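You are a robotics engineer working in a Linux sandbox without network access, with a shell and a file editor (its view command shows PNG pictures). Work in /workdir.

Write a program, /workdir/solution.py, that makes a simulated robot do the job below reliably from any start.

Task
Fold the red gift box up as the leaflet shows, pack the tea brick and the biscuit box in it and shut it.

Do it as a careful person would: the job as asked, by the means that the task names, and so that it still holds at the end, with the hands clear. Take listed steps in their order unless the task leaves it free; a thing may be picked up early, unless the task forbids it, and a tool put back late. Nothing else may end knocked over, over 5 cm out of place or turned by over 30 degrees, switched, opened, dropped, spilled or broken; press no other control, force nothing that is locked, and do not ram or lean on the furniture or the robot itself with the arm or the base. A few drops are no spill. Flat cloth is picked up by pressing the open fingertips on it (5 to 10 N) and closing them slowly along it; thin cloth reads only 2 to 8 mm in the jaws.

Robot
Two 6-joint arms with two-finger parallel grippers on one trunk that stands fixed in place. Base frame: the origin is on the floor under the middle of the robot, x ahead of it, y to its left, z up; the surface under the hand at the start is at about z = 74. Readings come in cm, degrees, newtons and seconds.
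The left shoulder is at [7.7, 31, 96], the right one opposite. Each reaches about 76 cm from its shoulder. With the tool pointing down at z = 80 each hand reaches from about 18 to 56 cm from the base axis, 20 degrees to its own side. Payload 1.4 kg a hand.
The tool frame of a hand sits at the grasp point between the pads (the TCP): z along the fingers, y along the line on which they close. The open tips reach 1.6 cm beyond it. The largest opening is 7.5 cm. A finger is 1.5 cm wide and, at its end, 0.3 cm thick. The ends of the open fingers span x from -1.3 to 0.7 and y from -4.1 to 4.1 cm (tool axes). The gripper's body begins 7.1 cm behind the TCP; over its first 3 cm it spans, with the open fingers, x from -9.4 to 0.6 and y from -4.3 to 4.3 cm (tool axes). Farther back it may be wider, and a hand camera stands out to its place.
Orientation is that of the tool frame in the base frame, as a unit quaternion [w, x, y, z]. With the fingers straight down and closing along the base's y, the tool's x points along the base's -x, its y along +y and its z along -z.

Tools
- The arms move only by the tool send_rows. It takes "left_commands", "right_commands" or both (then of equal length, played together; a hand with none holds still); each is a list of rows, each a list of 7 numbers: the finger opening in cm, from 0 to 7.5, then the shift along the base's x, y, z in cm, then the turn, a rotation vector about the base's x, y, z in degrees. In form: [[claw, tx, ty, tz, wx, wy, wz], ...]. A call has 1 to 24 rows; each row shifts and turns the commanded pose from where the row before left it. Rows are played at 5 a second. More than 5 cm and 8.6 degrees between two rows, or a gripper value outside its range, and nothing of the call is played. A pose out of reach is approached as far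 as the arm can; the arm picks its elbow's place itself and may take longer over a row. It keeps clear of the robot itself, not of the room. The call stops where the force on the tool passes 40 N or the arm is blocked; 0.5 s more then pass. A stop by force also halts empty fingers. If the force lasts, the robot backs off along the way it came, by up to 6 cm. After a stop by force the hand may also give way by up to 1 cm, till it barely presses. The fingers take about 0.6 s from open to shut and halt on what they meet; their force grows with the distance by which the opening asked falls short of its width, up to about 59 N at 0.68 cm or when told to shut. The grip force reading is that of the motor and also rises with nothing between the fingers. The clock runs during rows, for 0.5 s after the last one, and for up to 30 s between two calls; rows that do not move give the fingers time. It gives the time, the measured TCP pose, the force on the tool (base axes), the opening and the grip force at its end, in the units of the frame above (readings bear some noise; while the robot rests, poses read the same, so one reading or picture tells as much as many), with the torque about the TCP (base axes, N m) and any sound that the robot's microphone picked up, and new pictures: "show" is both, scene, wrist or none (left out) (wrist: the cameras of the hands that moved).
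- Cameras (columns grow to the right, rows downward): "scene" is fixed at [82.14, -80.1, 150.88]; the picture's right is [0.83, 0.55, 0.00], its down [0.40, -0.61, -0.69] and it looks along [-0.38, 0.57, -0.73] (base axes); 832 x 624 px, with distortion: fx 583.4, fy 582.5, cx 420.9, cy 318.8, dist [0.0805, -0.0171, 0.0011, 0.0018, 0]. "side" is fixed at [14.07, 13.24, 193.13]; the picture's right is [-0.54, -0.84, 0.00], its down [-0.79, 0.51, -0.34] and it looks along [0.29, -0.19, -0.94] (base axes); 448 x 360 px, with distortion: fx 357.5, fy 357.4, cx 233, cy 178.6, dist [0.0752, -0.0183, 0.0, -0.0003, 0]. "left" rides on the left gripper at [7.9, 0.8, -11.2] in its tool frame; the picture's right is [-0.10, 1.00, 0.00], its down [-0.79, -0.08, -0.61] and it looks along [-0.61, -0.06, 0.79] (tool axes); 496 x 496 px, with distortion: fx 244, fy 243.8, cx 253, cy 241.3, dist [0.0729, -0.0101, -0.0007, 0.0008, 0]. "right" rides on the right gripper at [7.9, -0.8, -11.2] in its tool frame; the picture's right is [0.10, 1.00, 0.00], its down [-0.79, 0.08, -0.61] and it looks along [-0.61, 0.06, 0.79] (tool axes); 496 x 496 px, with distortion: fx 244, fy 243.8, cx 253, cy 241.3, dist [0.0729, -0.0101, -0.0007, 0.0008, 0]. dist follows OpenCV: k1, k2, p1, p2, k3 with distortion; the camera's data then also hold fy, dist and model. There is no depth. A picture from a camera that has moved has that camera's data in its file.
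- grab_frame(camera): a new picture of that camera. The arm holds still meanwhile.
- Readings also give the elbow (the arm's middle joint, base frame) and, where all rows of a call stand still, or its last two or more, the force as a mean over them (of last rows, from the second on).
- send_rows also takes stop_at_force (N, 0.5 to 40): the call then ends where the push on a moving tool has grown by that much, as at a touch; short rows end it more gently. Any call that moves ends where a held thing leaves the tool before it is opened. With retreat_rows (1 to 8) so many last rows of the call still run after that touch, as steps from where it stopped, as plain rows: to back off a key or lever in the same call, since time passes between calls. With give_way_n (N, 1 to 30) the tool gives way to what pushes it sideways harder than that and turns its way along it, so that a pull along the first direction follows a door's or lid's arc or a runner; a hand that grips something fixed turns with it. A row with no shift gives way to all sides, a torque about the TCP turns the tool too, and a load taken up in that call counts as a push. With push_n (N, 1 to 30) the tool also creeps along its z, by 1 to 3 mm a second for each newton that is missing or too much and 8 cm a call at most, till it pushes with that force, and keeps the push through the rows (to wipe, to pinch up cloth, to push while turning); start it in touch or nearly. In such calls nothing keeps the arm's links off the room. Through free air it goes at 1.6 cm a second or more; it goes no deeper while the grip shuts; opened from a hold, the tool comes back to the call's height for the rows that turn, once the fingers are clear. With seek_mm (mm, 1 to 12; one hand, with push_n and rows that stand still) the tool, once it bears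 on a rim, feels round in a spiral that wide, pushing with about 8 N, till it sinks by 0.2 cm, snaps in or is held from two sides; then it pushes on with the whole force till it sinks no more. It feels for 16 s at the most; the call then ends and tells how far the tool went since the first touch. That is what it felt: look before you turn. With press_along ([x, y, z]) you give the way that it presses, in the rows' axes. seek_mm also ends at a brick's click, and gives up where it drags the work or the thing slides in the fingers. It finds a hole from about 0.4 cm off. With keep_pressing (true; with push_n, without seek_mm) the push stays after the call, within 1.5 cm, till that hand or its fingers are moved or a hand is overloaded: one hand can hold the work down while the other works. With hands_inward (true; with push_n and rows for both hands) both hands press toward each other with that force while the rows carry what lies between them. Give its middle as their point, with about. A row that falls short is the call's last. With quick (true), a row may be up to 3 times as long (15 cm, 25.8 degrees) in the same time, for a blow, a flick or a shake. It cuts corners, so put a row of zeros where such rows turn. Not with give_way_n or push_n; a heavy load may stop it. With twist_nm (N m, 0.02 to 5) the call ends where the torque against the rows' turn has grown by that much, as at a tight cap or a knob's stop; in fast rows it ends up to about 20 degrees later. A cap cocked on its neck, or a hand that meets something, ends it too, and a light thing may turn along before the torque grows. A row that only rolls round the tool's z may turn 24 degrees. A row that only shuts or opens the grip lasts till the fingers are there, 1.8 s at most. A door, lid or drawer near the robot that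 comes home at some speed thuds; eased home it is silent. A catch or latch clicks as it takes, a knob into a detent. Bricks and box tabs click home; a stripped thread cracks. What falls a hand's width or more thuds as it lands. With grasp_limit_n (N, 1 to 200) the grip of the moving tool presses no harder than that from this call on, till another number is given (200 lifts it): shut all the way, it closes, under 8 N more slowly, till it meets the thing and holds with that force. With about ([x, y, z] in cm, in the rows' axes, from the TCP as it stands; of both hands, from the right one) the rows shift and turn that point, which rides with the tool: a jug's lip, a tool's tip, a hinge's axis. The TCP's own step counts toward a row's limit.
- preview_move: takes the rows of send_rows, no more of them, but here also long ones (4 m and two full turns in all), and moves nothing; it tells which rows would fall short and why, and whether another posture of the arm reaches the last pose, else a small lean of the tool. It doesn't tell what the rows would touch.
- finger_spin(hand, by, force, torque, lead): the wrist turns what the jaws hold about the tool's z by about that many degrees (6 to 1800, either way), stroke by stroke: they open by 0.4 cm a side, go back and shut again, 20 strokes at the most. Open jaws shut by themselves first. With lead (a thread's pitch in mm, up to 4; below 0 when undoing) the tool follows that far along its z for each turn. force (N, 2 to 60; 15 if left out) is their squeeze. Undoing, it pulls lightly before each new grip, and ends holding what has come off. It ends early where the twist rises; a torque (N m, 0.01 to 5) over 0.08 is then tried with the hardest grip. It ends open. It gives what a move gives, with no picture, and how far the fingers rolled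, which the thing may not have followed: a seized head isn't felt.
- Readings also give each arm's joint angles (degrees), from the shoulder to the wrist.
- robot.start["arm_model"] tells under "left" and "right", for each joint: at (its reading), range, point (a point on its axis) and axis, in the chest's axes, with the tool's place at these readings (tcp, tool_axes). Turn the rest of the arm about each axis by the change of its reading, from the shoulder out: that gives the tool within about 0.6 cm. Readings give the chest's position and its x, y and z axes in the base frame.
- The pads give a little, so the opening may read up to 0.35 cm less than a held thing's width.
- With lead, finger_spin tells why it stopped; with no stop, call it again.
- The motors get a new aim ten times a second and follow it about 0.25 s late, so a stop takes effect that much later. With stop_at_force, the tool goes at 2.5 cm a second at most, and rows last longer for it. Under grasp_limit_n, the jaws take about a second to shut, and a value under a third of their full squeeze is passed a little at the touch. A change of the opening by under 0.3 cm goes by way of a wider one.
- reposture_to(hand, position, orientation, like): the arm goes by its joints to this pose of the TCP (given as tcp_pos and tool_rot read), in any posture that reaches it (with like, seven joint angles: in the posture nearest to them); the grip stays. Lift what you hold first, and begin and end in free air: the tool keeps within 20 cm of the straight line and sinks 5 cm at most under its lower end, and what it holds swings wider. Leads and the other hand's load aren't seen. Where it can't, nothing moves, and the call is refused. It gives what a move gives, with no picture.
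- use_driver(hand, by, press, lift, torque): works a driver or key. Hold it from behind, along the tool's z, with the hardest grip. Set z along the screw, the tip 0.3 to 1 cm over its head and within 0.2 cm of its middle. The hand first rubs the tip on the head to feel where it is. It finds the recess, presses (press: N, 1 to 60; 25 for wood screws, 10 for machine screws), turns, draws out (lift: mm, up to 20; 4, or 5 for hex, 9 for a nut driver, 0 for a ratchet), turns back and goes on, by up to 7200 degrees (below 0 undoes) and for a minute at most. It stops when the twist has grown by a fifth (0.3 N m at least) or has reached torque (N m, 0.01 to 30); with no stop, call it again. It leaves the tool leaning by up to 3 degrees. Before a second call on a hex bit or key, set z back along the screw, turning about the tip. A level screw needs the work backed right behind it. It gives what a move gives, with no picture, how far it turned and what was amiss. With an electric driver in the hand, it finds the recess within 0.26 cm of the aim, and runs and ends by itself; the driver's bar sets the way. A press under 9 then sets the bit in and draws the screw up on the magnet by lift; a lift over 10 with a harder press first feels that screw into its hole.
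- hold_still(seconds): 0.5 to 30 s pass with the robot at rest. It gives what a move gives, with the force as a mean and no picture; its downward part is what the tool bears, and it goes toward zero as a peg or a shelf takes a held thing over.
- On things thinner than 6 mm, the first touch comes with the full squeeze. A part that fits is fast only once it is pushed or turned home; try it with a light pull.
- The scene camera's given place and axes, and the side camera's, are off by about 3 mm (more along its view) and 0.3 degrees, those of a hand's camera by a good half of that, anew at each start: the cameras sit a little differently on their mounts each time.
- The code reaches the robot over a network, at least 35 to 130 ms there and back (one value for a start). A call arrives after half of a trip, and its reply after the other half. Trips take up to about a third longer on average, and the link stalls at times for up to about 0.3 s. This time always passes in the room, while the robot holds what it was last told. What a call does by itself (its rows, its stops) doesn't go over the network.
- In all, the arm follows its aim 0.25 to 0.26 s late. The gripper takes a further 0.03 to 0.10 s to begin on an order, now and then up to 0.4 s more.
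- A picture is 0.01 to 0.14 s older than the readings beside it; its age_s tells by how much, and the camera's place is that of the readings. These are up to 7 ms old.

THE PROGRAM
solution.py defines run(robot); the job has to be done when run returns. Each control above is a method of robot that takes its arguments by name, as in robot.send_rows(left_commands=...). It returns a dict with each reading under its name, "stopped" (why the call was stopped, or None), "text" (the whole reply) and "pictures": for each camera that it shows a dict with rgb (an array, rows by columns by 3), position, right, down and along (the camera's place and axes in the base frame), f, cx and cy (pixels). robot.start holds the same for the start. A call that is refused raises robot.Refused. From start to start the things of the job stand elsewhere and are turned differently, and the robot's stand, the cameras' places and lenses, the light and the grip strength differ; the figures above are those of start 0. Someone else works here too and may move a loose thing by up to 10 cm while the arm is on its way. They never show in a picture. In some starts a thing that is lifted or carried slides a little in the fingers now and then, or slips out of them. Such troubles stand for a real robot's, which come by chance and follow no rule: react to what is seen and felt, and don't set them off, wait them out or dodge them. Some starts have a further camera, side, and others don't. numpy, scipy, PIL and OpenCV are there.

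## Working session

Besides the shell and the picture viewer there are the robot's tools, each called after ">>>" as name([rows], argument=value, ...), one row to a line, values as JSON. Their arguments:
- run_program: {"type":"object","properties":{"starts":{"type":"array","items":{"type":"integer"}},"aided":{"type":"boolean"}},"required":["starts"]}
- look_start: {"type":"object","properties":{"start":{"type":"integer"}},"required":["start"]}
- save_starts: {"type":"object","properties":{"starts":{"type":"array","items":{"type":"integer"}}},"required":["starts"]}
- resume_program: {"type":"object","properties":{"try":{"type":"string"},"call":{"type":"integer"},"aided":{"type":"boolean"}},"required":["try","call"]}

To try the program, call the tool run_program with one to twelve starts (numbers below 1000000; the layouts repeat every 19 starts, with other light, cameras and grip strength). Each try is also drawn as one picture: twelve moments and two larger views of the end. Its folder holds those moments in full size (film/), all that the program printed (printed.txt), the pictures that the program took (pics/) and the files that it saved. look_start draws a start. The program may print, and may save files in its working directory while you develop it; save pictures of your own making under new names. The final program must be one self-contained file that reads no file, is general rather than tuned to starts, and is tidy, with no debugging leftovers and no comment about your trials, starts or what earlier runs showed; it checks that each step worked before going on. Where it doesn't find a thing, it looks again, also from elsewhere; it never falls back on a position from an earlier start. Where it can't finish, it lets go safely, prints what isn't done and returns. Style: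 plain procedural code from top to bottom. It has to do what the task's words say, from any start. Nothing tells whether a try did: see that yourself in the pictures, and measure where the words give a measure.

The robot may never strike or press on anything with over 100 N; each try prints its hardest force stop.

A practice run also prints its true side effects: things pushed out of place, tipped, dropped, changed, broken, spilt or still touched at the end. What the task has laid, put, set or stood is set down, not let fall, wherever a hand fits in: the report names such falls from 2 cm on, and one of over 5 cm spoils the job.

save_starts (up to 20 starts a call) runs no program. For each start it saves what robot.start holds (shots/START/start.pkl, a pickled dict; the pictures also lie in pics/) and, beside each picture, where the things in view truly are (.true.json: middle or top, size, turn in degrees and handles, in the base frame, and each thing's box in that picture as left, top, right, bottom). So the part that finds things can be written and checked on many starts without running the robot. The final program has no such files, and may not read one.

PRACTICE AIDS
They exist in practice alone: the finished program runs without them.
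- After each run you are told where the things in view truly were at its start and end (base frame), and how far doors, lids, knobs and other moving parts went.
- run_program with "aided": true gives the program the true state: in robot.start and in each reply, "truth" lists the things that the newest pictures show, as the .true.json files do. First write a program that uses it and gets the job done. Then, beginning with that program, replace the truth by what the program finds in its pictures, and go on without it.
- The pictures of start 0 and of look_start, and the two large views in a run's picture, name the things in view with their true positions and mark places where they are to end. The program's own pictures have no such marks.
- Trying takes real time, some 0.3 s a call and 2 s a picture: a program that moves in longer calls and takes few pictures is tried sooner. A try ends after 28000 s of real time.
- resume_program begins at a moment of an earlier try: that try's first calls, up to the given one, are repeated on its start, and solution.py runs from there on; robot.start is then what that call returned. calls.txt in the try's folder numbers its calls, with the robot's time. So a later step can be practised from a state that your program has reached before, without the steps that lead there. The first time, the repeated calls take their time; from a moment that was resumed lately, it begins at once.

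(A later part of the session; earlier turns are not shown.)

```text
truly, parts that move: red gift box left wall top turns from 90 (shut) to 0 (open) degrees: 0 at the start, 0 to 99.4 on the way, 93.4 at the end; red gift box left outer wall turns from 90 (shut) to 0 (open) degrees: -0 at the start, -0.1 to 90.4 on the way, 89.6 at the end; red gift box left inner wall turns from 90 (shut) to 0 (open) degrees: 0 at the start, 0 to 99 on the way, 85.9 at the end; red gift box right front ear turns from 90 (shut) to 0 (open) degrees: -0 at the start, -27.9 to 153.1 on the way, 89.5 at the end; red gift box left back ear turns from 90 (shut) to 0 (open) degrees: 0 at the start, -0.1 to 172 on the way, 89.5 at the end; red gift box front wall turns from 90 (shut) to 0 (open) degrees: 0 at the start, 0 to 147.1 on the way, 88.9 at the end; red gift box left front ear turns from 90 (shut) to 0 (open) degrees: -0 at the start, -27.9 to 153 on the way, 89.5 at the end; red gift box right outer wall turns from 90 (shut) to 0 (open) degrees: -0 at the start, -0.1 to 90.7 on the way, 89.6 at the end
#396 The box is folded, packed and shut.

start 94: the program ran to its end; ended at 806 s after 386 calls; force stops 0; side effects: none; picture: runs/069_start94/film.png
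truly, at the start (base frame, cm): red gift box middle [39.9, -1.8, 74.1], turned -92.0 degrees; tea brick middle [61.8, 20.9, 75.0], turned 143.0 degrees; red gift box inside top [40.3, -1.8, 74.3], turned -92.0 degrees; biscuit box middle [39.8, -35.1, 74.9], turned -59.0 degrees; red gift box right front ear middle [30.6, -13.7, 74.1], turned to -0.0 degrees (shut 90.0, open 0.0); red gift box right outer wall middle [39.6, -14.9, 74.1], turned to -0.0 degrees (shut 90.0, open 0.0); red gift box right wall top middle [39.5, -18.5, 74.1], turned to 0.0 degrees (shut 90.0, open 0.0); red gift box right inner wall middle [39.4, -22.0, 74.1], turned to 0.0 degrees (shut 90.0, open 0.0); red gift box front wall middle [30.8, -1.6, 74.1], turned to 0.0 degrees (shut 90.0, open 0.0); red gift box right back ear middle [48.6, -14.2, 74.1], turned to 0.0 degrees (shut 90.0, open 0.0); red gift box back wall middle [49.1, -2.1, 74.1], turned to -0.0 degrees (shut 90.0, open 0.0); red gift box left front ear middle [31.3, 10.5, 74.1], turned to -0.0 degrees (shut 90.0, open 0.0); red gift box right lid wing middle [57.8, -13.4, 74.1], turned to 0.0 degrees (shut 90.0, open 0.0); red gift box left outer wall middle [40.3, 11.3, 74.1], turned to -0.0 degrees (shut 90.0, open 0.0); red gift box left inner wall middle [40.5, 18.4, 74.1], turned to 0.0 degrees (shut 90.0, open 0.0); red gift box lid middle [58.1, -2.3, 74.1], turned to -0.0 degrees (shut 90.0, open 0.0)
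truly, at the end (base frame, cm): red gift box middle [38.0, 11.0, 74.1], turned -95.0 degrees; tea brick middle [39.5, 14.0, 75.3], turned 175.0 degrees; red gift box inside top [38.4, 10.9, 74.3], turned -95.0 degrees; biscuit box middle [38.2, 7.3, 75.2], turned -4.0 degrees; red gift box left wall top middle [38.8, 20.5, 80.7], turned to 86.7 degrees (shut 90.0, open 0.0); red gift box right wall top middle [37.2, 1.5, 80.7], turned to 89.8 degrees (shut 90.0, open 0.0); red gift box left front ear middle [35.4, 20.7, 77.4], turned to 89.5 degrees (shut 90.0, open 0.0); red gift box left outer wall middle [38.8, 20.8, 77.4], turned to 89.6 degrees (shut 90.0, open 0.0); red gift box right outer wall middle [37.2, 1.1, 77.4], turned to 89.5 degrees (shut 90.0, open 0.0); red gift box left inner wall middle [38.8, 20.1, 77.5], turned to 92.6 degrees (shut 90.0, open 0.0); red gift box right inner wall middle [37.3, 1.9, 77.5], turned to 89.5 degrees (shut 90.0, open 0.0); red gift box right back ear middle [40.8, 1.2, 77.5], turned to 89.5 degrees (shut 90.0, open 0.0); red gift box left lid wing middle [39.5, 19.2, 78.0], turned to 97.7 degrees (shut 90.0, open 0.0); red gift box right lid wing middle [38.2, 2.6, 78.0], turned to 98.2 degrees (shut 90.0, open 0.0); red gift box right front ear middle [33.9, 1.8, 77.4], turned to 89.5 degrees (shut 90.0, open 0.0); red gift box left back ear middle [42.4, 20.2, 77.5], turned to 89.5 degrees (shut 90.0, open 0.0)
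truly, parts that move: red gift box right front ear turns from 90 (shut) to 0 (open) degrees: -0 at the start, -25 to 153 on the way, 89.5 at the end; red gift box right outer wall turns from 90 (shut) to 0 (open) degrees: -0 at the start, -0.1 to 92.1 on the way, 89.5 at the end; red gift box right wall top turns from 90 (shut) to 0 (open) degrees: 0 at the start, 0 to 99.2 on the way, 89.8 at the end; red gift box right inner wall turns from 90 (shut) to 0 (open) degrees: 0 at the start, 0 to 110.2 on the way, 89.5 at the end; red gift box front wall turns from 90 (shut) to 0 (open) degrees: 0 at the start, 0 to 145.4 on the way, 88.2 at the end; red gift box right back ear turns from 90 (shut) to 0 (open) degrees: 0 at the start, -0.1 to 172 on the way, 89.5 at the end; red gift box back wall turns from 90 (shut) to 0 (open) degrees: -0 at the start, -0.9 to 92 on the way, 84.5 at the end; red gift box left front ear turns from 90 (shut) to 0 (open) degrees: -0 at the start, -25 to 152.7 on the way, 89.5 at the end
#386 The box is folded, packed and shut.

start 95: the program ran to its end; ended at 750 s after 368 calls; force stops 0; side effects: none; picture: runs/069_start95/film.png
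truly, at the start (base frame, cm): red gift box middle [35.6, -2.2, 74.1], turned -118.0 degrees; tea brick middle [66.3, 18.3, 75.0], turned -11.0 degrees; red gift box inside top [35.9, -2.4, 74.3], turned -118.0 degrees; biscuit box middle [54.4, -39.0, 74.9], turned 98.0 degrees; red gift box right inner wall middle [26.0, -20.0, 74.1], turned to 0.0 degrees (shut 90.0, open 0.0); red gift box left inner wall middle [45.2, 15.6, 74.1], turned to 0.0 degrees (shut 90.0, open 0.0); red gift box right wall top middle [27.7, -16.9, 74.1], turned to 0.0 degrees (shut 90.0, open 0.0); red gift box left front ear middle [33.4, 12.8, 74.1], turned to -0.0 degrees (shut 90.0, open 0.0); red gift box left wall top middle [43.5, 12.5, 74.1], turned to 0.0 degrees (shut 90.0, open 0.0); red gift box right back ear middle [37.8, -17.1, 74.1], turned to 0.0 degrees (shut 90.0, open 0.0); red gift box right outer wall middle [29.4, -13.7, 74.1], turned to -0.0 degrees (shut 90.0, open 0.0)
truly, at the end (base frame, cm): red gift box middle [37.6, 10.8, 74.1], turned -94.0 degrees; tea brick middle [38.9, 14.0, 75.3], turned -4.0 degrees; red gift box inside top [38.0, 10.8, 74.3], turned -94.0 degrees; biscuit box middle [37.8, 7.1, 75.2], turned 175.0 degrees; red gift box left wall top middle [38.4, 20.3, 80.7], turned to 87.6 degrees (shut 90.0, open 0.0); red gift box right wall top middle [36.9, 1.3, 80.7], turned to 85.0 degrees (shut 90.0, open 0.0); red gift box left front ear middle [35.0, 20.6, 77.4], turned to 89.5 degrees (shut 90.0, open 0.0); red gift box left outer wall middle [38.4, 20.6, 77.4], turned to 89.5 degrees (shut 90.0, open 0.0); red gift box right outer wall middle [36.9, 1.0, 77.4], turned to 89.6 degrees (shut 90.0, open 0.0); red gift box left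 inner wall middle [38.3, 19.9, 77.5], turned to 91.8 degrees (shut 90.0, open 0.0); red gift box right front ear middle [33.5, 1.6, 77.4], turned to 89.5 degrees (shut 90.0, open 0.0); red gift box right inner wall middle [36.9, 1.7, 77.5], turned to 94.4 degrees (shut 90.0, open 0.0); red gift box left lid wing middle [39.1, 19.1, 78.0], turned to 97.2 degrees (shut 90.0, open 0.0); red gift box right lid wing middle [37.8, 2.4, 78.0], turned to 97.6 degrees (shut 90.0, open 0.0); red gift box right back ear middle [40.5, 1.1, 77.5], turned to 89.5 degrees (shut 90.0, open 0.0); red gift box left back ear middle [41.9, 20.0, 77.5], turned to 89.5 degrees (shut 90.0, open 0.0)
truly, parts that move: red gift box right inner wall turns from 90 (shut) to 0 (open) degrees: 0 at the start, 0 to 109.3 on the way, 94.4 at the end; red gift box left inner wall turns from 90 (shut) to 0 (open) degrees: 0 at the start, 0 to 99.2 on the way, 91.8 at the end; red gift box right wall top turns from 90 (shut) to 0 (open) degrees: 0 at the start, 0 to 99.3 on the way, 85 at the end; red gift box left front ear turns from 90 (shut) to 0 (open) degrees: -0 at the start, -27.9 to 153.5 on the way, 89.5 at the end; red gift box left wall top turns from 90 (shut) to 0 (open) degrees: 0 at the start, 0 to 99.4 on the way, 87.6 at the end; red gift box right back ear turns from 90 (shut) to 0 (open) degrees: 0 at the start, 0 to 170.9 on the way, 89.5 at the end; red gift box right outer wall turns from 90 (shut) to 0 (open) degrees: -0 at the start, -0.1 to 90.8 on the way, 89.6 at the end; red gift box right lid wing turns from 90 (shut) to 0 (open) degrees: 0 at the start, 0 to 172 on the way, 97.6 at the end
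#368 The box is folded, packed and shut.

start 96: the program ran to its end; ended at 751 s after 373 calls; force stops 0; side effects: none; picture: runs/069_start96/film.png
truly, at the start (base frame, cm): red gift box middle [42.6, 9.1, 74.1], turned -63.0 degrees; tea brick middle [56.5, 37.4, 75.0], turned 28.0 degrees; red gift box inside top [43.0, 9.3, 74.3], turned -63.0 degrees; biscuit box middle [34.8, -24.4, 74.9], turned 43.0 degrees; red gift box front wall middle [34.5, 5.0, 74.1], turned to 0.0 degrees (shut 90.0, open 0.0); red gift box right front ear middle [40.0, -5.8, 74.1], turned to -0.0 degrees (shut 90.0, open 0.0); red gift box left front ear middle [29.1, 15.8, 74.1], turned to -0.0 degrees (shut 90.0, open 0.0); red gift box right outer wall middle [48.5, -2.6, 74.1], turned to -0.0 degrees (shut 90.0, open 0.0); red gift box right wall top middle [50.1, -5.8, 74.1], turned to 0.0 degrees (shut 90.0, open 0.0); red gift box right inner wall middle [51.7, -9.0, 74.1], turned to 0.0 degrees (shut 90.0, open 0.0); red gift box left outer wall middle [36.7, 20.8, 74.1], turned to -0.0 degrees (shut 90.0, open 0.0); red gift box left wall top middle [35.1, 24.0, 74.1], turned to 0.0 degrees (shut 90.0, open 0.0); red gift box back wall middle [50.8, 13.2, 74.1], turned to -0.0 degrees (shut 90.0, open 0.0); red gift box right back ear middle [56.1, 2.3, 74.1], turned to 0.0 degrees (shut 90.0, open 0.0); red gift box left inner wall middle [33.5, 27.1, 74.1], turned to 0.0 degrees (shut 90.0, open 0.0); red gift box left back ear middle [45.2, 24.0, 74.1], turned to 0.0 degrees (shut 90.0, open 0.0)
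truly, at the end (base frame, cm): red gift box middle [38.4, 11.0, 74.1], turned -94.0 degrees; tea brick middle [39.8, 14.1, 75.3], turned -5.0 degrees; red gift box inside top [38.8, 11.0, 74.3], turned -94.0 degrees; biscuit box middle [38.5, 7.3, 75.2], turned -5.0 degrees; red gift box left wall top middle [39.1, 20.5, 80.7], turned to 90.1 degrees (shut 90.0, open 0.0); red gift box right wall top middle [37.7, 1.5, 80.7], turned to 82.9 degrees (shut 90.0, open 0.0); red gift box left front ear middle [35.8, 20.8, 77.3], turned to 89.5 degrees (shut 90.0, open 0.0); red gift box left outer wall middle [39.2, 20.9, 77.4], turned to 89.6 degrees (shut 90.0, open 0.0); red gift box right outer wall middle [37.6, 1.2, 77.4], turned to 89.6 degrees (shut 90.0, open 0.0); red gift box left inner wall middle [39.1, 20.1, 77.5], turned to 89.3 degrees (shut 90.0, open 0.0); red gift box right inner wall middle [37.7, 1.9, 77.5], turned to 96.4 degrees (shut 90.0, open 0.0); red gift box right front ear middle [34.4, 1.8, 77.3], turned to 89.5 degrees (shut 90.0, open 0.0); red gift box left lid wing middle [39.9, 19.3, 78.0], turned to 97.4 degrees (shut 90.0, open 0.0); red gift box right lid wing middle [38.6, 2.6, 78.0], turned to 97.6 degrees (shut 90.0, open 0.0); red gift box right back ear middle [41.2, 1.3, 77.5], turned to 89.5 degrees (shut 90.0, open 0.0); red gift box left back ear middle [42.7, 20.2, 77.5], turned to 89.5 degrees (shut 90.0, open 0.0)
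truly, parts that move: red gift box front wall turns from 90 (shut) to 0 (open) degrees: 0 at the start, 0 to 143.6 on the way, 89 at the end; red gift box right front ear turns from 90 (shut) to 0 (open) degrees: -0 at the start, -19.9 to 152.2 on the way, 89.5 at the end; red gift box left front ear turns from 90 (shut) to 0 (open) degrees: -0 at the start, -19.9 to 152.9 on the way, 89.5 at the end; red gift box right outer wall turns from 90 (shut) to 0 (open) degrees: -0 at the start, -0.1 to 91.5 on the way, 89.6 at the end; red gift box right wall top turns from 90 (shut) to 0 (open) degrees: 0 at the start, 0 to 98.8 on the way, 82.9 at the end; red gift box right inner wall turns from 90 (shut) to 0 (open) degrees: 0 at the start, 0 to 109.3 on the way, 96.4 at the end; red gift box left outer wall turns from 90 (shut) to 0 (open) degrees: -0 at the start, -0.1 to 90.4 on the way, 89.6 at the end; red gift box left wall top turns from 90 (shut) to 0 (open) degrees: 0 at the start, 0 to 98.8 on the way, 90.1 at the end
#373 The box is folded, packed and shut.

start 97: the program ran to its end; ended at 670 s after 345 calls; force stops 0; side effects: none; picture: runs/069_start97/film.png
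truly, at the start (base frame, cm): red gift box middle [28.6, -1.9, 74.1], turned -98.0 degrees; tea brick middle [54.2, 25.1, 75.0], turned 13.0 degrees; red gift box inside top [29.0, -1.9, 74.3], turned -98.0 degrees; biscuit box middle [41.6, -28.9, 74.9], turned -167.0 degrees; red gift box left outer wall middle [30.5, 11.1, 74.1], turned to -0.0 degrees (shut 90.0, open 0.0); red gift box left wall top middle [31.0, 14.6, 74.1], turned to 0.0 degrees (shut 90.0, open 0.0); red gift box left back ear middle [39.3, 8.8, 74.1], turned to 0.0 degrees (shut 90.0, open 0.0); red gift box left inner wall middle [31.5, 18.1, 74.1], turned to 0.0 degrees (shut 90.0, open 0.0); red gift box left front ear middle [21.4, 11.4, 74.1], turned to -0.0 degrees (shut 90.0, open 0.0); red gift box back wall middle [37.7, -3.2, 74.1], turned to -0.0 degrees (shut 90.0, open 0.0); red gift box front wall middle [19.6, -0.6, 74.1], turned to 0.0 degrees (shut 90.0, open 0.0); red gift box left lid wing middle [48.2, 6.5, 74.1], turned to 0.0 degrees (shut 90.0, open 0.0); red gift box right outer wall middle [26.8, -14.9, 74.1], turned to -0.0 degrees (shut 90.0, open 0.0); red gift box right wall top middle [26.3, -18.4, 74.1], turned to 0.0 degrees (shut 90.0, open 0.0); red gift box right back ear middle [35.8, -15.2, 74.1], turned to 0.0 degrees (shut 90.0, open 0.0); red gift box right inner wall middle [25.8, -21.9, 74.1], turned to 0.0 degrees (shut 90.0, open 0.0)
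truly, at the end (base frame, cm): red gift box middle [39.0, 10.2, 74.1], turned -92.0 degrees; tea brick middle [40.2, 13.3, 75.3], turned -3.0 degrees; red gift box inside top [39.4, 10.2, 74.3], turned -92.0 degrees; biscuit box middle [39.2, 6.7, 75.2], turned 177.0 degrees; red gift box right lid wing middle [45.9, -1.2, 86.4], turned to 0.3 degrees (shut 90.0, open 0.0); red gift box right wall top middle [38.7, 0.7, 80.6], turned to 90.7 degrees (shut 90.0, open 0.0); red gift box left lid wing middle [46.7, 21.1, 86.4], turned to -1.5 degrees (shut 90.0, open 0.0); red gift box left wall top middle [39.3, 19.7, 80.7], turned to 89.0 degrees (shut 90.0, open 0.0); red gift box right front ear middle [35.3, 0.8, 77.3], turned to 89.5 degrees (shut 90.0, open 0.0); red gift box right outer wall middle [38.7, 0.3, 77.4], turned to 89.5 degrees (shut 90.0, open 0.0); red gift box right inner wall middle [38.7, 1.1, 77.4], turned to 88.7 degrees (shut 90.0, open 0.0); red gift box left front ear middle [35.9, 19.8, 77.3], turned to 89.5 degrees (shut 90.0, open 0.0); red gift box left outer wall middle [39.3, 20.0, 77.4], turned to 89.5 degrees (shut 90.0, open 0.0); red gift box right back ear middle [42.3, 0.6, 77.5], turned to 89.5 degrees (shut 90.0, open 0.0); red gift box left inner wall middle [39.3, 19.3, 77.5], turned to 90.4 degrees (shut 90.0, open 0.0); red gift box left back ear middle [42.9, 19.6, 77.5], turned to 89.5 degrees (shut 90.0, open 0.0)
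truly, parts that move: red gift box left outer wall turns from 90 (shut) to 0 (open) degrees: -0 at the start, -0.2 to 90.4 on the way, 89.5 at the end; red gift box left wall top turns from 90 (shut) to 0 (open) degrees: 0 at the start, 0 to 95.4 on the way, 89 at the end; red gift box left back ear turns from 90 (shut) to 0 (open) degrees: 0 at the start, 0 to 165.1 on the way, 89.5 at the end; red gift box left inner wall turns from 90 (shut) to 0 (open) degrees: 0 at the start, 0 to 100.3 on the way, 90.4 at the end; red gift box left front ear turns from 90 (shut) to 0 (open) degrees: -0 at the start, -25.6 to 153.2 on the way, 89.5 at the end; red gift box back wall turns from 90 (shut) to 0 (open) degrees: -0 at the start, -1.1 to 88.8 on the way, 84.3 at the end; red gift box front wall turns from 90 (shut) to 0 (open) degrees: 0 at the start, 0 to 145.6 on the way, 88.2 at the end; red gift box left lid wing turns from 90 (shut) to 0 (open) degrees: 0 at the start, -9.5 to 1.4 on the way, -1.5 at the end
#343 Stopped: the left wing does not stay folded. Not done: shutting the lid.

start 98: the program ran to its end; ended at 748 s after 370 calls; force stops 0; side effects: none; picture: runs/069_start98/film.png
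truly, at the start (base frame, cm): red gift box middle [35.1, -14.7, 74.1], turned -58.0 degrees; tea brick middle [51.1, 18.2, 75.0], turned -71.0 degrees; red gift box inside top [35.5, -14.5, 74.3], turned -58.0 degrees; biscuit box middle [43.1, -44.6, 74.9], turned -135.0 degrees; red gift box right front ear middle [33.9, -29.8, 74.1], turned to -0.0 degrees (shut 90.0, open 0.0); red gift box right inner wall middle [45.9, -31.8, 74.1], turned to 0.0 degrees (shut 90.0, open 0.0); red gift box left inner wall middle [24.4, 2.4, 74.1], turned to 0.0 degrees (shut 90.0, open 0.0); red gift box right wall top middle [44.0, -28.8, 74.1], turned to 0.0 degrees (shut 90.0, open 0.0); red gift box left lid wing middle [44.7, 4.4, 74.1], turned to 0.0 degrees (shut 90.0, open 0.0); red gift box right outer wall middle [42.1, -25.8, 74.1], turned to -0.0 degrees (shut 90.0, open 0.0); red gift box left back ear middle [36.3, 0.4, 74.1], turned to 0.0 degrees (shut 90.0, open 0.0); red gift box left wall top middle [26.3, -0.6, 74.1], turned to 0.0 degrees (shut 90.0, open 0.0)
truly, at the end (base frame, cm): red gift box middle [38.0, 10.7, 74.1], turned -94.0 degrees; tea brick middle [39.3, 13.8, 75.3], turned -4.0 degrees; red gift box inside top [38.4, 10.7, 74.3], turned -94.0 degrees; biscuit box middle [38.1, 7.1, 75.2], turned 176.0 degrees; red gift box left wall top middle [38.6, 20.2, 80.7], turned to 90.4 degrees (shut 90.0, open 0.0); red gift box right wall top middle [37.3, 1.2, 80.7], turned to 87.6 degrees (shut 90.0, open 0.0); red gift box left front ear middle [35.3, 20.5, 77.3], turned to 89.5 degrees (shut 90.0, open 0.0); red gift box left outer wall middle [38.6, 20.6, 77.4], turned to 89.6 degrees (shut 90.0, open 0.0); red gift box right outer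 wall middle [37.3, 0.9, 77.4], turned to 89.6 degrees (shut 90.0, open 0.0); red gift box left inner wall middle [38.6, 19.9, 77.4], turned to 89.0 degrees (shut 90.0, open 0.0); red gift box right inner wall middle [37.4, 1.6, 77.5], turned to 91.8 degrees (shut 90.0, open 0.0); red gift box right front ear middle [34.0, 1.5, 77.3], turned to 89.5 degrees (shut 90.0, open 0.0); red gift box left lid wing middle [39.2, 19.1, 78.0], turned to 97.7 degrees (shut 90.0, open 0.0); red gift box right lid wing middle [38.1, 2.3, 78.0], turned to 97.6 degrees (shut 90.0, open 0.0); red gift box right back ear middle [40.8, 1.0, 77.5], turned to 89.5 degrees (shut 90.0, open 0.0); red gift box left back ear middle [42.1, 20.0, 77.5], turned to 89.5 degrees (shut 90.0, open 0.0)
truly, parts that move: red gift box right front ear turns from 90 (shut) to 0 (open) degrees: -0 at the start, -26.4 to 152.7 on the way, 89.5 at the end; red gift box right inner wall turns from 90 (shut) to 0 (open) degrees: 0 at the start, 0 to 109.8 on the way, 91.8 at the end; red gift box left inner wall turns from 90 (shut) to 0 (open) degrees: 0 at the start, 0 to 109.6 on the way, 89 at the end; red gift box right wall top turns from 90 (shut) to 0 (open) degrees: 0 at the start, 0 to 99.2 on the way, 87.6 at the end; red gift box left lid wing turns from 90 (shut) to 0 (open) degrees: 0 at the start, 0 to 172 on the way, 97.7 at the end; red gift box right outer wall turns from 90 (shut) to 0 (open) degrees: -0 at the start, -0.1 to 91 on the way, 89.6 at the end; red gift box left back ear turns from 90 (shut) to 0 (open) degrees: 0 at the start, -0.2 to 171.3 on the way, 89.5 at the end; red gift box left wall top turns from 90 (shut) to 0 (open) degrees: 0 at the start, 0 to 99.3 on the way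, 90.4 at the end
#370 The box is folded, packed and shut.

start 99: the program ran to its end; ended at 749 s after 358 calls; force stops 0; side effects: none; picture: runs/069_start99/film.png
truly, at the start (base frame, cm): red gift box middle [38.5, -10.7, 74.1], turned -92.0 degrees; tea brick middle [53.0, 26.4, 75.0], turned 94.0 degrees; red gift box inside top [38.9, -10.7, 74.3], turned -92.0 degrees; biscuit box middle [55.5, -35.3, 74.9], turned 35.0 degrees; red gift box left inner wall middle [39.0, 9.5, 74.1], turned to 0.0 degrees (shut 90.0, open 0.0); red gift box left front ear middle [29.8, 1.6, 74.1], turned to -0.0 degrees (shut 90.0, open 0.0); red gift box left wall top middle [38.9, 5.9, 74.1], turned to 0.0 degrees (shut 90.0, open 0.0); red gift box left outer wall middle [38.8, 2.4, 74.1], turned to -0.0 degrees (shut 90.0, open 0.0); red gift box left back ear middle [47.8, 1.1, 74.1], turned to 0.0 degrees (shut 90.0, open 0.0); red gift box front wall middle [29.3, -10.5, 74.1], turned to 0.0 degrees (shut 90.0, open 0.0); red gift box back wall middle [47.6, -11.0, 74.1], turned to -0.0 degrees (shut 90.0, open 0.0); red gift box left lid wing middle [57.0, -0.1, 74.1], turned to 0.0 degrees (shut 90.0, open 0.0); red gift box right inner wall middle [37.9, -30.9, 74.1], turned to 0.0 degrees (shut 90.0, open 0.0); red gift box right wall top middle [38.0, -27.4, 74.1], turned to 0.0 degrees (shut 90.0, open 0.0); red gift box right front ear middle [29.1, -22.6, 74.1], turned to -0.0 degrees (shut 90.0, open 0.0); red gift box lid middle [56.6, -11.2, 74.1], turned to -0.0 degrees (shut 90.0, open 0.0)
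truly, at the end (base frame, cm): red gift box middle [37.8, 11.5, 74.1], turned -96.0 degrees; tea brick middle [39.3, 14.6, 75.3], turned 174.0 degrees; red gift box inside top [38.2, 11.5, 74.3], turned -96.0 degrees; biscuit box middle [37.9, 7.9, 75.2], turned -7.0 degrees; red gift box left wall top middle [38.9, 21.0, 80.6], turned to 91.8 degrees (shut 90.0, open 0.0); red gift box right wall top middle [36.8, 2.0, 80.7], turned to 89.7 degrees (shut 90.0, open 0.0); red gift box left front ear middle [35.6, 21.3, 77.3], turned to 89.5 degrees (shut 90.0, open 0.0); red gift box left outer wall middle [38.9, 21.3, 77.4], turned to 89.6 degrees (shut 90.0, open 0.0); red gift box right outer wall middle [36.8, 1.7, 77.4], turned to 89.6 degrees (shut 90.0, open 0.0); red gift box left inner wall middle [38.8, 20.6, 77.4], turned to 87.5 degrees (shut 90.0, open 0.0); red gift box left lid wing middle [39.5, 19.7, 78.0], turned to 97.7 degrees (shut 90.0, open 0.0); red gift box right inner wall middle [36.8, 2.4, 77.5], turned to 89.6 degrees (shut 90.0, open 0.0); red gift box right front ear middle [33.5, 2.4, 77.3], turned to 89.5 degrees (shut 90.0, open 0.0); red gift box right lid wing middle [37.7, 3.1, 78.0], turned to 98.0 degrees (shut 90.0, open 0.0); red gift box right back ear middle [40.3, 1.7, 77.5], turned to 89.5 degrees (shut 90.0, open 0.0); red gift box left back ear middle [42.4, 20.6, 77.5], turned to 89.5 degrees (shut 90.0, open 0.0)
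truly, parts that move: red gift box left inner wall turns from 90 (shut) to 0 (open) degrees: 0 at the start, 0 to 100.5 on the way, 87.5 at the end; red gift box left front ear turns from 90 (shut) to 0 (open) degrees: -0 at the start, -25.5 to 152.9 on the way, 89.5 at the end; red gift box left wall top turns from 90 (shut) to 0 (open) degrees: 0 at the start, 0 to 94.2 on the way, 91.8 at the end; red gift box left outer wall turns from 90 (shut) to 0 (open) degrees: -0 at the start, -0.2 to 90.4 on the way, 89.6 at the end; red gift box left back ear turns from 90 (shut) to 0 (open) degrees: 0 at the start, 0 to 170.8 on the way, 89.5 at the end; red gift box front wall turns from 90 (shut) to 0 (open) degrees: 0 at the start, 0 to 145.6 on the way, 89.4 at the end; red gift box back wall turns from 90 (shut) to 0 (open) degrees: -0 at the start, -0.1 to 91.7 on the way, 84.7 at the end; red gift box left lid wing turns from 90 (shut) to 0 (open) degrees: 0 at the start, 0 to 172 on the way, 97.7 at the end
#358 The box is folded, packed and shut.

start 100: the program ran to its end; ended at 770 s after 373 calls; force stops 0; side effects: none; picture: runs/069_start100/film.png
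truly, at the start (base frame, cm): red gift box middle [37.8, -9.0, 74.1], turned -119.0 degrees; tea brick middle [53.1, 30.5, 75.0], turned 125.0 degrees; red gift box inside top [38.2, -9.2, 74.3], turned -119.0 degrees; biscuit box middle [53.8, -42.8, 74.9], turned -41.0 degrees; red gift box left front ear middle [35.7, 6.0, 74.1], turned to -0.0 degrees (shut 90.0, open 0.0); red gift box left outer wall middle [44.1, 2.5, 74.1], turned to -0.0 degrees (shut 90.0, open 0.0); red gift box left wall top middle [45.8, 5.6, 74.1], turned to 0.0 degrees (shut 90.0, open 0.0); red gift box front wall middle [29.8, -4.6, 74.1], turned to 0.0 degrees (shut 90.0, open 0.0); red gift box left inner wall middle [47.5, 8.7, 74.1], turned to 0.0 degrees (shut 90.0, open 0.0); red gift box right outer wall middle [31.5, -20.5, 74.1], turned to -0.0 degrees (shut 90.0, open 0.0); red gift box right front ear middle [24.1, -15.3, 74.1], turned to -0.0 degrees (shut 90.0, open 0.0); red gift box right wall top middle [29.8, -23.6, 74.1], turned to 0.0 degrees (shut 90.0, open 0.0); red gift box right inner wall middle [28.1, -26.7, 74.1], turned to 0.0 degrees (shut 90.0, open 0.0); red gift box left back ear middle [51.5, -2.7, 74.1], turned to 0.0 degrees (shut 90.0, open 0.0); red gift box right back ear middle [39.9, -24.0, 74.1], turned to 0.0 degrees (shut 90.0, open 0.0); red gift box back wall middle [45.9, -13.4, 74.1], turned to -0.0 degrees (shut 90.0, open 0.0)
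truly, at the end (base frame, cm): red gift box middle [38.4, 10.9, 74.1], turned -97.0 degrees; tea brick middle [39.8, 13.8, 75.3], turned 174.0 degrees; red gift box inside top [38.8, 10.9, 74.3], turned -97.0 degrees; biscuit box middle [38.3, 7.2, 75.2], turned -7.0 degrees; red gift box left wall top middle [39.5, 20.4, 80.7], turned to 88.7 degrees (shut 90.0, open 0.0); red gift box right wall top middle [37.3, 1.5, 80.7], turned to 88.8 degrees (shut 90.0, open 0.0); red gift box left front ear middle [36.2, 20.8, 77.3], turned to 89.5 degrees (shut 90.0, open 0.0); red gift box left outer wall middle [39.6, 20.7, 77.4], turned to 89.6 degrees (shut 90.0, open 0.0); red gift box right outer wall middle [37.3, 1.1, 77.4], turned to 89.6 degrees (shut 90.0, open 0.0); red gift box left inner wall middle [39.5, 20.0, 77.5], turned to 90.6 degrees (shut 90.0, open 0.0); red gift box right inner wall middle [37.4, 1.8, 77.5], turned to 90.5 degrees (shut 90.0, open 0.0); red gift box left lid wing middle [40.2, 19.2, 78.0], turned to 97.4 degrees (shut 90.0, open 0.0); red gift box right front ear middle [34.0, 1.9, 77.3], turned to 89.5 degrees (shut 90.0, open 0.0); red gift box right lid wing middle [38.3, 2.5, 78.0], turned to 97.7 degrees (shut 90.0, open 0.0); red gift box right back ear middle [40.9, 1.1, 77.5], turned to 89.5 degrees (shut 90.0, open 0.0); red gift box left back ear middle [43.1, 20.0, 77.5], turned to 89.6 degrees (shut 90.0, open 0.0)
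truly, parts that move: red gift box left front ear turns from 90 (shut) to 0 (open) degrees: -0 at the start, -27.9 to 153 on the way, 89.5 at the end; red gift box left outer wall turns from 90 (shut) to 0 (open) degrees: -0 at the start, -0.1 to 90.4 on the way, 89.6 at the end; red gift box left wall top turns from 90 (shut) to 0 (open) degrees: 0 at the start, 0 to 99.5 on the way, 88.7 at the end; red gift box front wall turns from 90 (shut) to 0 (open) degrees: 0 at the start, 0 to 147 on the way, 88.7 at the end; red gift box left inner wall turns from 90 (shut) to 0 (open) degrees: 0 at the start, 0 to 108.4 on the way, 90.6 at the end; red gift box right outer wall turns from 90 (shut) to 0 (open) degrees: -0 at the start, -0.1 to 90.9 on the way, 89.6 at the end; red gift box right front ear turns from 90 (shut) to 0 (open) degrees: -0 at the start, -27.9 to 152.9 on the way, 89.5 at the end; red gift box right wall top turns from 90 (shut) to 0 (open) degrees: 0 at the start, 0 to 99.2 on the way, 88.8 at the end
#373 The box is folded, packed and shut.

start 101: the program ran to its end; ended at 761 s after 378 calls; force stops 0; side effects: none; picture: runs/069_start101/film.png
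truly, at the start (base frame, cm): red gift box middle [40.3, -1.6, 74.1], turned -56.0 degrees; tea brick middle [39.5, 30.7, 75.0], turned 150.0 degrees; red gift box inside top [40.6, -1.3, 74.3], turned -56.0 degrees; biscuit box middle [50.0, -39.5, 74.9], turned 144.0 degrees; red gift box left wall top middle [31.0, 12.3, 74.1], turned to 0.0 degrees (shut 90.0, open 0.0); red gift box left outer wall middle [33.0, 9.3, 74.1], turned to -0.0 degrees (shut 90.0, open 0.0); red gift box left inner wall middle [29.0, 15.2, 74.1], turned to 0.0 degrees (shut 90.0, open 0.0); red gift box left front ear middle [26.1, 3.5, 74.1], turned to -0.0 degrees (shut 90.0, open 0.0); red gift box left back ear middle [41.0, 13.5, 74.1], turned to 0.0 degrees (shut 90.0, open 0.0); red gift box front wall middle [32.7, -6.6, 74.1], turned to 0.0 degrees (shut 90.0, open 0.0); red gift box back wall middle [47.9, 3.6, 74.1], turned to -0.0 degrees (shut 90.0, open 0.0); red gift box left lid wing middle [49.2, 17.8, 74.1], turned to 0.0 degrees (shut 90.0, open 0.0); red gift box lid middle [55.4, 8.6, 74.1], turned to -0.0 degrees (shut 90.0, open 0.0); red gift box right outer wall middle [47.6, -12.4, 74.1], turned to -0.0 degrees (shut 90.0, open 0.0); red gift box right front ear middle [39.6, -16.6, 74.1], turned to -0.0 degrees (shut 90.0, open 0.0); red gift box right back ear middle [54.5, -6.6, 74.1], turned to 0.0 degrees (shut 90.0, open 0.0)
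truly, at the end (base frame, cm): red gift box middle [38.1, 11.9, 74.1], turned -95.0 degrees; red gift box inside top [38.5, 11.8, 74.3], turned -95.0 degrees; biscuit box middle [38.3, 8.0, 75.2], turned 176.0 degrees; red gift box left wall top middle [38.8, 21.4, 80.7], turned to 87.6 degrees (shut 90.0, open 0.0); red gift box right wall top middle [37.3, 2.4, 80.7], turned to 85.1 degrees (shut 90.0, open 0.0); red gift box left front ear middle [35.5, 21.6, 77.3], turned to 89.5 degrees (shut 90.0, open 0.0); red gift box left outer wall middle [38.9, 21.7, 77.4], turned to 89.6 degrees (shut 90.0, open 0.0); red gift box right outer wall middle [37.3, 2.0, 77.4], turned to 89.6 degrees (shut 90.0, open 0.0); red gift box left inner wall middle [38.8, 21.0, 77.5], turned to 91.7 degrees (shut 90.0, open 0.0); red gift box right inner wall middle [37.4, 2.8, 77.5], turned to 94.2 degrees (shut 90.0, open 0.0); red gift box right front ear middle [34.0, 2.6, 77.3], turned to 89.5 degrees (shut 90.0, open 0.0); red gift box left lid wing middle [39.6, 20.2, 78.0], turned to 97.6 degrees (shut 90.0, open 0.0); red gift box right lid wing middle [38.3, 3.4, 78.0], turned to 97.5 degrees (shut 90.0, open 0.0); red gift box right back ear middle [40.9, 2.1, 77.5], turned to 89.5 degrees (shut 90.0, open 0.0); red gift box left back ear middle [42.4, 21.1, 77.5], turned to 89.6 degrees (shut 90.0, open 0.0); red gift box lid middle [38.9, 11.8, 80.4], turned to 98.1 degrees (shut 90.0, open 0.0)
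truly, parts that move: red gift box left wall top turns from 90 (shut) to 0 (open) degrees: 0 at the start, 0 to 99.5 on the way, 87.6 at the end; red gift box left outer wall turns from 90 (shut) to 0 (open) degrees: -0 at the start, -0.1 to 90.4 on the way, 89.6 at the end; red gift box left inner wall turns from 90 (shut) to 0 (open) degrees: 0 at the start, 0 to 99.1 on the way, 91.7 at the end; red gift box left front ear turns from 90 (shut) to 0 (open) degrees: -0 at the start, -27.9 to 154 on the way, 89.5 at the end; red gift box left back ear turns from 90 (shut) to 0 (open) degrees: 0 at the start, 0 to 172 on the way, 89.6 at the end; red gift box front wall turns from 90 (shut) to 0 (open) degrees: 0 at the start, 0 to 147 on the way, 88.8 at the end; red gift box back wall turns from 90 (shut) to 0 (open) degrees: -0 at the start, -0 to 91.3 on the way, 84.2 at the end; red gift box left lid wing turns from 90 (shut) to 0 (open) degrees: 0 at the start, 0 to 172 on the way, 97.6 at the end
#378 The box is folded, packed and shut.

start 102: the program ran to its end; ended at 748 s after 354 calls; force stops 0; side effects: none; picture: runs/069_start102/film.png
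truly, at the start (base frame, cm): red gift box middle [34.2, 6.2, 74.1], turned -68.0 degrees; tea brick middle [59.4, 36.2, 75.0], turned 136.0 degrees; red gift box inside top [34.6, 6.4, 74.3], turned -68.0 degrees; biscuit box middle [55.5, -12.6, 74.9], turned 76.0 degrees; red gift box left inner wall middle [26.6, 24.9, 74.1], turned to 0.0 degrees (shut 90.0, open 0.0); red gift box left wall top middle [27.9, 21.7, 74.1], turned to 0.0 degrees (shut 90.0, open 0.0); red gift box right inner wall middle [41.9, -12.5, 74.1], turned to 0.0 degrees (shut 90.0, open 0.0); red gift box right front ear middle [30.5, -8.4, 74.1], turned to -0.0 degrees (shut 90.0, open 0.0); red gift box left outer wall middle [29.3, 18.3, 74.1], turned to -0.0 degrees (shut 90.0, open 0.0); red gift box right wall top middle [40.5, -9.2, 74.1], turned to 0.0 degrees (shut 90.0, open 0.0); red gift box left back ear middle [38.0, 20.8, 74.1], turned to 0.0 degrees (shut 90.0, open 0.0); red gift box right outer wall middle [39.2, -5.9, 74.1], turned to -0.0 degrees (shut 90.0, open 0.0); red gift box left lid wing middle [46.9, 23.4, 74.1], turned to 0.0 degrees (shut 90.0, open 0.0); red gift box left front ear middle [21.3, 14.0, 74.1], turned to -0.0 degrees (shut 90.0, open 0.0)
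truly, at the end (base frame, cm): red gift box middle [36.8, 11.1, 74.1], turned -93.0 degrees; tea brick middle [38.2, 14.2, 75.3], turned 177.0 degrees; red gift box inside top [37.2, 11.1, 74.3], turned -93.0 degrees; biscuit box middle [37.1, 7.1, 75.2], turned -3.0 degrees; red gift box left wall top middle [37.3, 20.6, 80.6], turned to 92.6 degrees (shut 90.0, open 0.0); red gift box right wall top middle [36.3, 1.6, 80.7], turned to 83.8 degrees (shut 90.0, open 0.0); red gift box left front ear middle [33.9, 20.8, 77.3], turned to 89.5 degrees (shut 90.0, open 0.0); red gift box left outer wall middle [37.3, 20.9, 77.4], turned to 89.6 degrees (shut 90.0, open 0.0); red gift box left inner wall middle [37.2, 20.2, 77.4], turned to 86.7 degrees (shut 90.0, open 0.0); red gift box right outer wall middle [36.3, 1.2, 77.4], turned to 89.6 degrees (shut 90.0, open 0.0); red gift box left lid wing middle [38.0, 19.4, 78.0], turned to 98.2 degrees (shut 90.0, open 0.0); red gift box right inner wall middle [36.3, 2.0, 77.5], turned to 95.5 degrees (shut 90.0, open 0.0); red gift box right front ear middle [33.0, 1.8, 77.3], turned to 89.5 degrees (shut 90.0, open 0.0); red gift box right back ear middle [39.9, 1.4, 77.5], turned to 89.5 degrees (shut 90.0, open 0.0); red gift box right lid wing middle [37.1, 2.7, 78.0], turned to 97.8 degrees (shut 90.0, open 0.0); red gift box left back ear middle [40.8, 20.4, 77.5], turned to 89.5 degrees (shut 90.0, open 0.0)
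truly, parts that move: red gift box left inner wall turns from 90 (shut) to 0 (open) degrees: 0 at the start, 0 to 109.2 on the way, 86.7 at the end; red gift box left wall top turns from 90 (shut) to 0 (open) degrees: 0 at the start, 0 to 99.4 on the way, 92.6 at the end; red gift box right inner wall turns from 90 (shut) to 0 (open) degrees: 0 at the start, 0 to 104.7 on the way, 95.5 at the end; red gift box right front ear turns from 90 (shut) to 0 (open) degrees: -0 at the start, -27.9 to 152.8 on the way, 89.5 at the end; red gift box left outer wall turns from 90 (shut) to 0 (open) degrees: -0 at the start, -0.1 to 90.4 on the way, 89.6 at the end; red gift box right wall top turns from 90 (shut) to 0 (open) degrees: 0 at the start, 0 to 99.2 on the way, 83.8 at the end; red gift box left back ear turns from 90 (shut) to 0 (open) degrees: 0 at the start, -0.1 to 171.5 on the way, 89.5 at the end; red gift box right outer wall turns from 90 (shut) to 0 (open) degrees: -0 at the start, -0.1 to 90.6 on the way, 89.6 at the end
#354 The box is folded, packed and shut.
```

```bash
cd /workdir; for f in runs/069_*/log.txt; do grep -H -v "^ \|^#\|^==\|^tea\|^bisc\|^The box" $f | cut -c1-170; done; awk '/== pack biscuit/{p=1} p' runs/069_start97/log.txt | cut -c1-220
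```

```text
runs/069_start91/log.txt:back: stopped in row 3 (left hand): the force on the tool passed its limit at 40 N (the readings are from after the stop); the commanded pose is 
runs/069_start97/log.txt:left wing: the fingers missed the left wing
runs/069_start97/log.txt:left wing: the fingers missed the left wing
runs/069_start97/log.txt:left wing: the fingers missed the left wing
runs/069_start97/log.txt:Stopped: the left wing does not stay folded. Not done: shutting the lid.
== pack biscuit box #294 t=577
#295 biscuit box 0.79 [ 45.1 -42.4  -0.2] [ 0.5  0.2 -0.2]
 #297 r [  7.9 -52.3   0.9] [-0.3  0.1 -0.3] [0. 0. 0.] F [-1.  0.  2.] g7.45 F=87 B=85
 #299 r [  8.  -52.3   2.4] [-0.4  0.1 -0.5] [0. 0. 0.] F [-1. -1. -3.] g4.50 F=87 B=85
#301 look 0.94 [39.4 10.1 -2.4] ([38.9, 9.9], -2.0, 0) F 85/87 B 86/85 LFe 88/? LBe 91/? Lo 90/? Lt 90/89 Li 90/90 RFe 86/90 RBe 95/90 Ro 89/90 Rt 90/91 Ri 90/88
   in hand 0.8 0.2 -0.4 1.1 67.6 80.7 F=87 B=85 
 #303 r [-0.2 -3.4  5.4] [-0.2 -0.2 -0.5] [0. 0. 0.] F [-0.  0. -0.] g4.47 F=87 B=85
 #306 r [ 0.8 -3.4  1.6] [-0.6 -0.2 -0.3] [ 0.  0. -2.] F [-2. -2.  4.] g4.47 F=87 B=85
#309 biscuit box 0.42 [39.7  6.6 -1.9] [0.3 0.2 0.1]
#310 look 0.95 [39.4 10.1 -1.9] ([39.0, 9.9], -2.0, 0) F 85/? B 86/? LFe 88/90 LBe 91/90 Lo 90/90 Lt 90/89 Li 90/90 RFe 86/90 RBe 95/90 Ro 89/90 Rt 90/91 Ri 90/88
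biscuit box (array([ 0.12, -3.72,  1.2 ]), 178.0, 0)
== crease_wing left #310 t=607
   pinch front wall 23.0 F=88 B=85 
   pinch left wing 2.0 F=88 B=84 
left wing: the fingers missed the left wing
   doubt left wing 0.0 0.0 Lw=-1 
#321 look 0.94 [39.6 10.6 -1.5] ([39.2, 10.4], -2.0, 0) F 86/? B 86/? LFe 88/90 LBe 91/90 Lo 90/90 Lt 90/89 Li 90/90 Lw -5/-1 RFe 85/90 RBe 94/90 Ro 89/90 Rt 90/91 Ri 90/89
== crease_wing left #321 t=627
   pinch front wall 24.0 F=88 B=84 
   pinch left wing 1.0 Lw=1 F=88 
left wing: the fingers missed the left wing
   doubt left wing -2.3 0.0 Lw=-1 
#332 look 0.95 [39.6 10.5 -1.4] ([39.2, 10.3], -2.0, 0) F 86/? B 86/? LFe 88/90 LBe 91/90 Lo 90/90 Lt 90/89 Li 90/90 Lw -6/-1 RFe 85/90 RBe 94/90 Ro 89/90 Rt 90/91 Ri 90/89
== crease_wing left #332 t=647
   pinch front wall 24.0 F=88 B=84 
   pinch left wing 0.0 F=88 B=84 
left wing: the fingers missed the left wing
   doubt left wing -2.8 0.0 Lw=-2 
#343 look 0.93 [39.4 10.4 -1.8] ([39.0, 10.2], -2.0, 0) F 86/? B 85/? LFe 88/90 LBe 91/90 Lo 90/90 Lt 90/89 Li 90/90 Lw -4/-2 RFe 85/90 RBe 94/90 Ro 89/90 Rt 90/91 Ri 90/89
Stopped: the left wing does not stay folded. Not done: shutting the lid.
```

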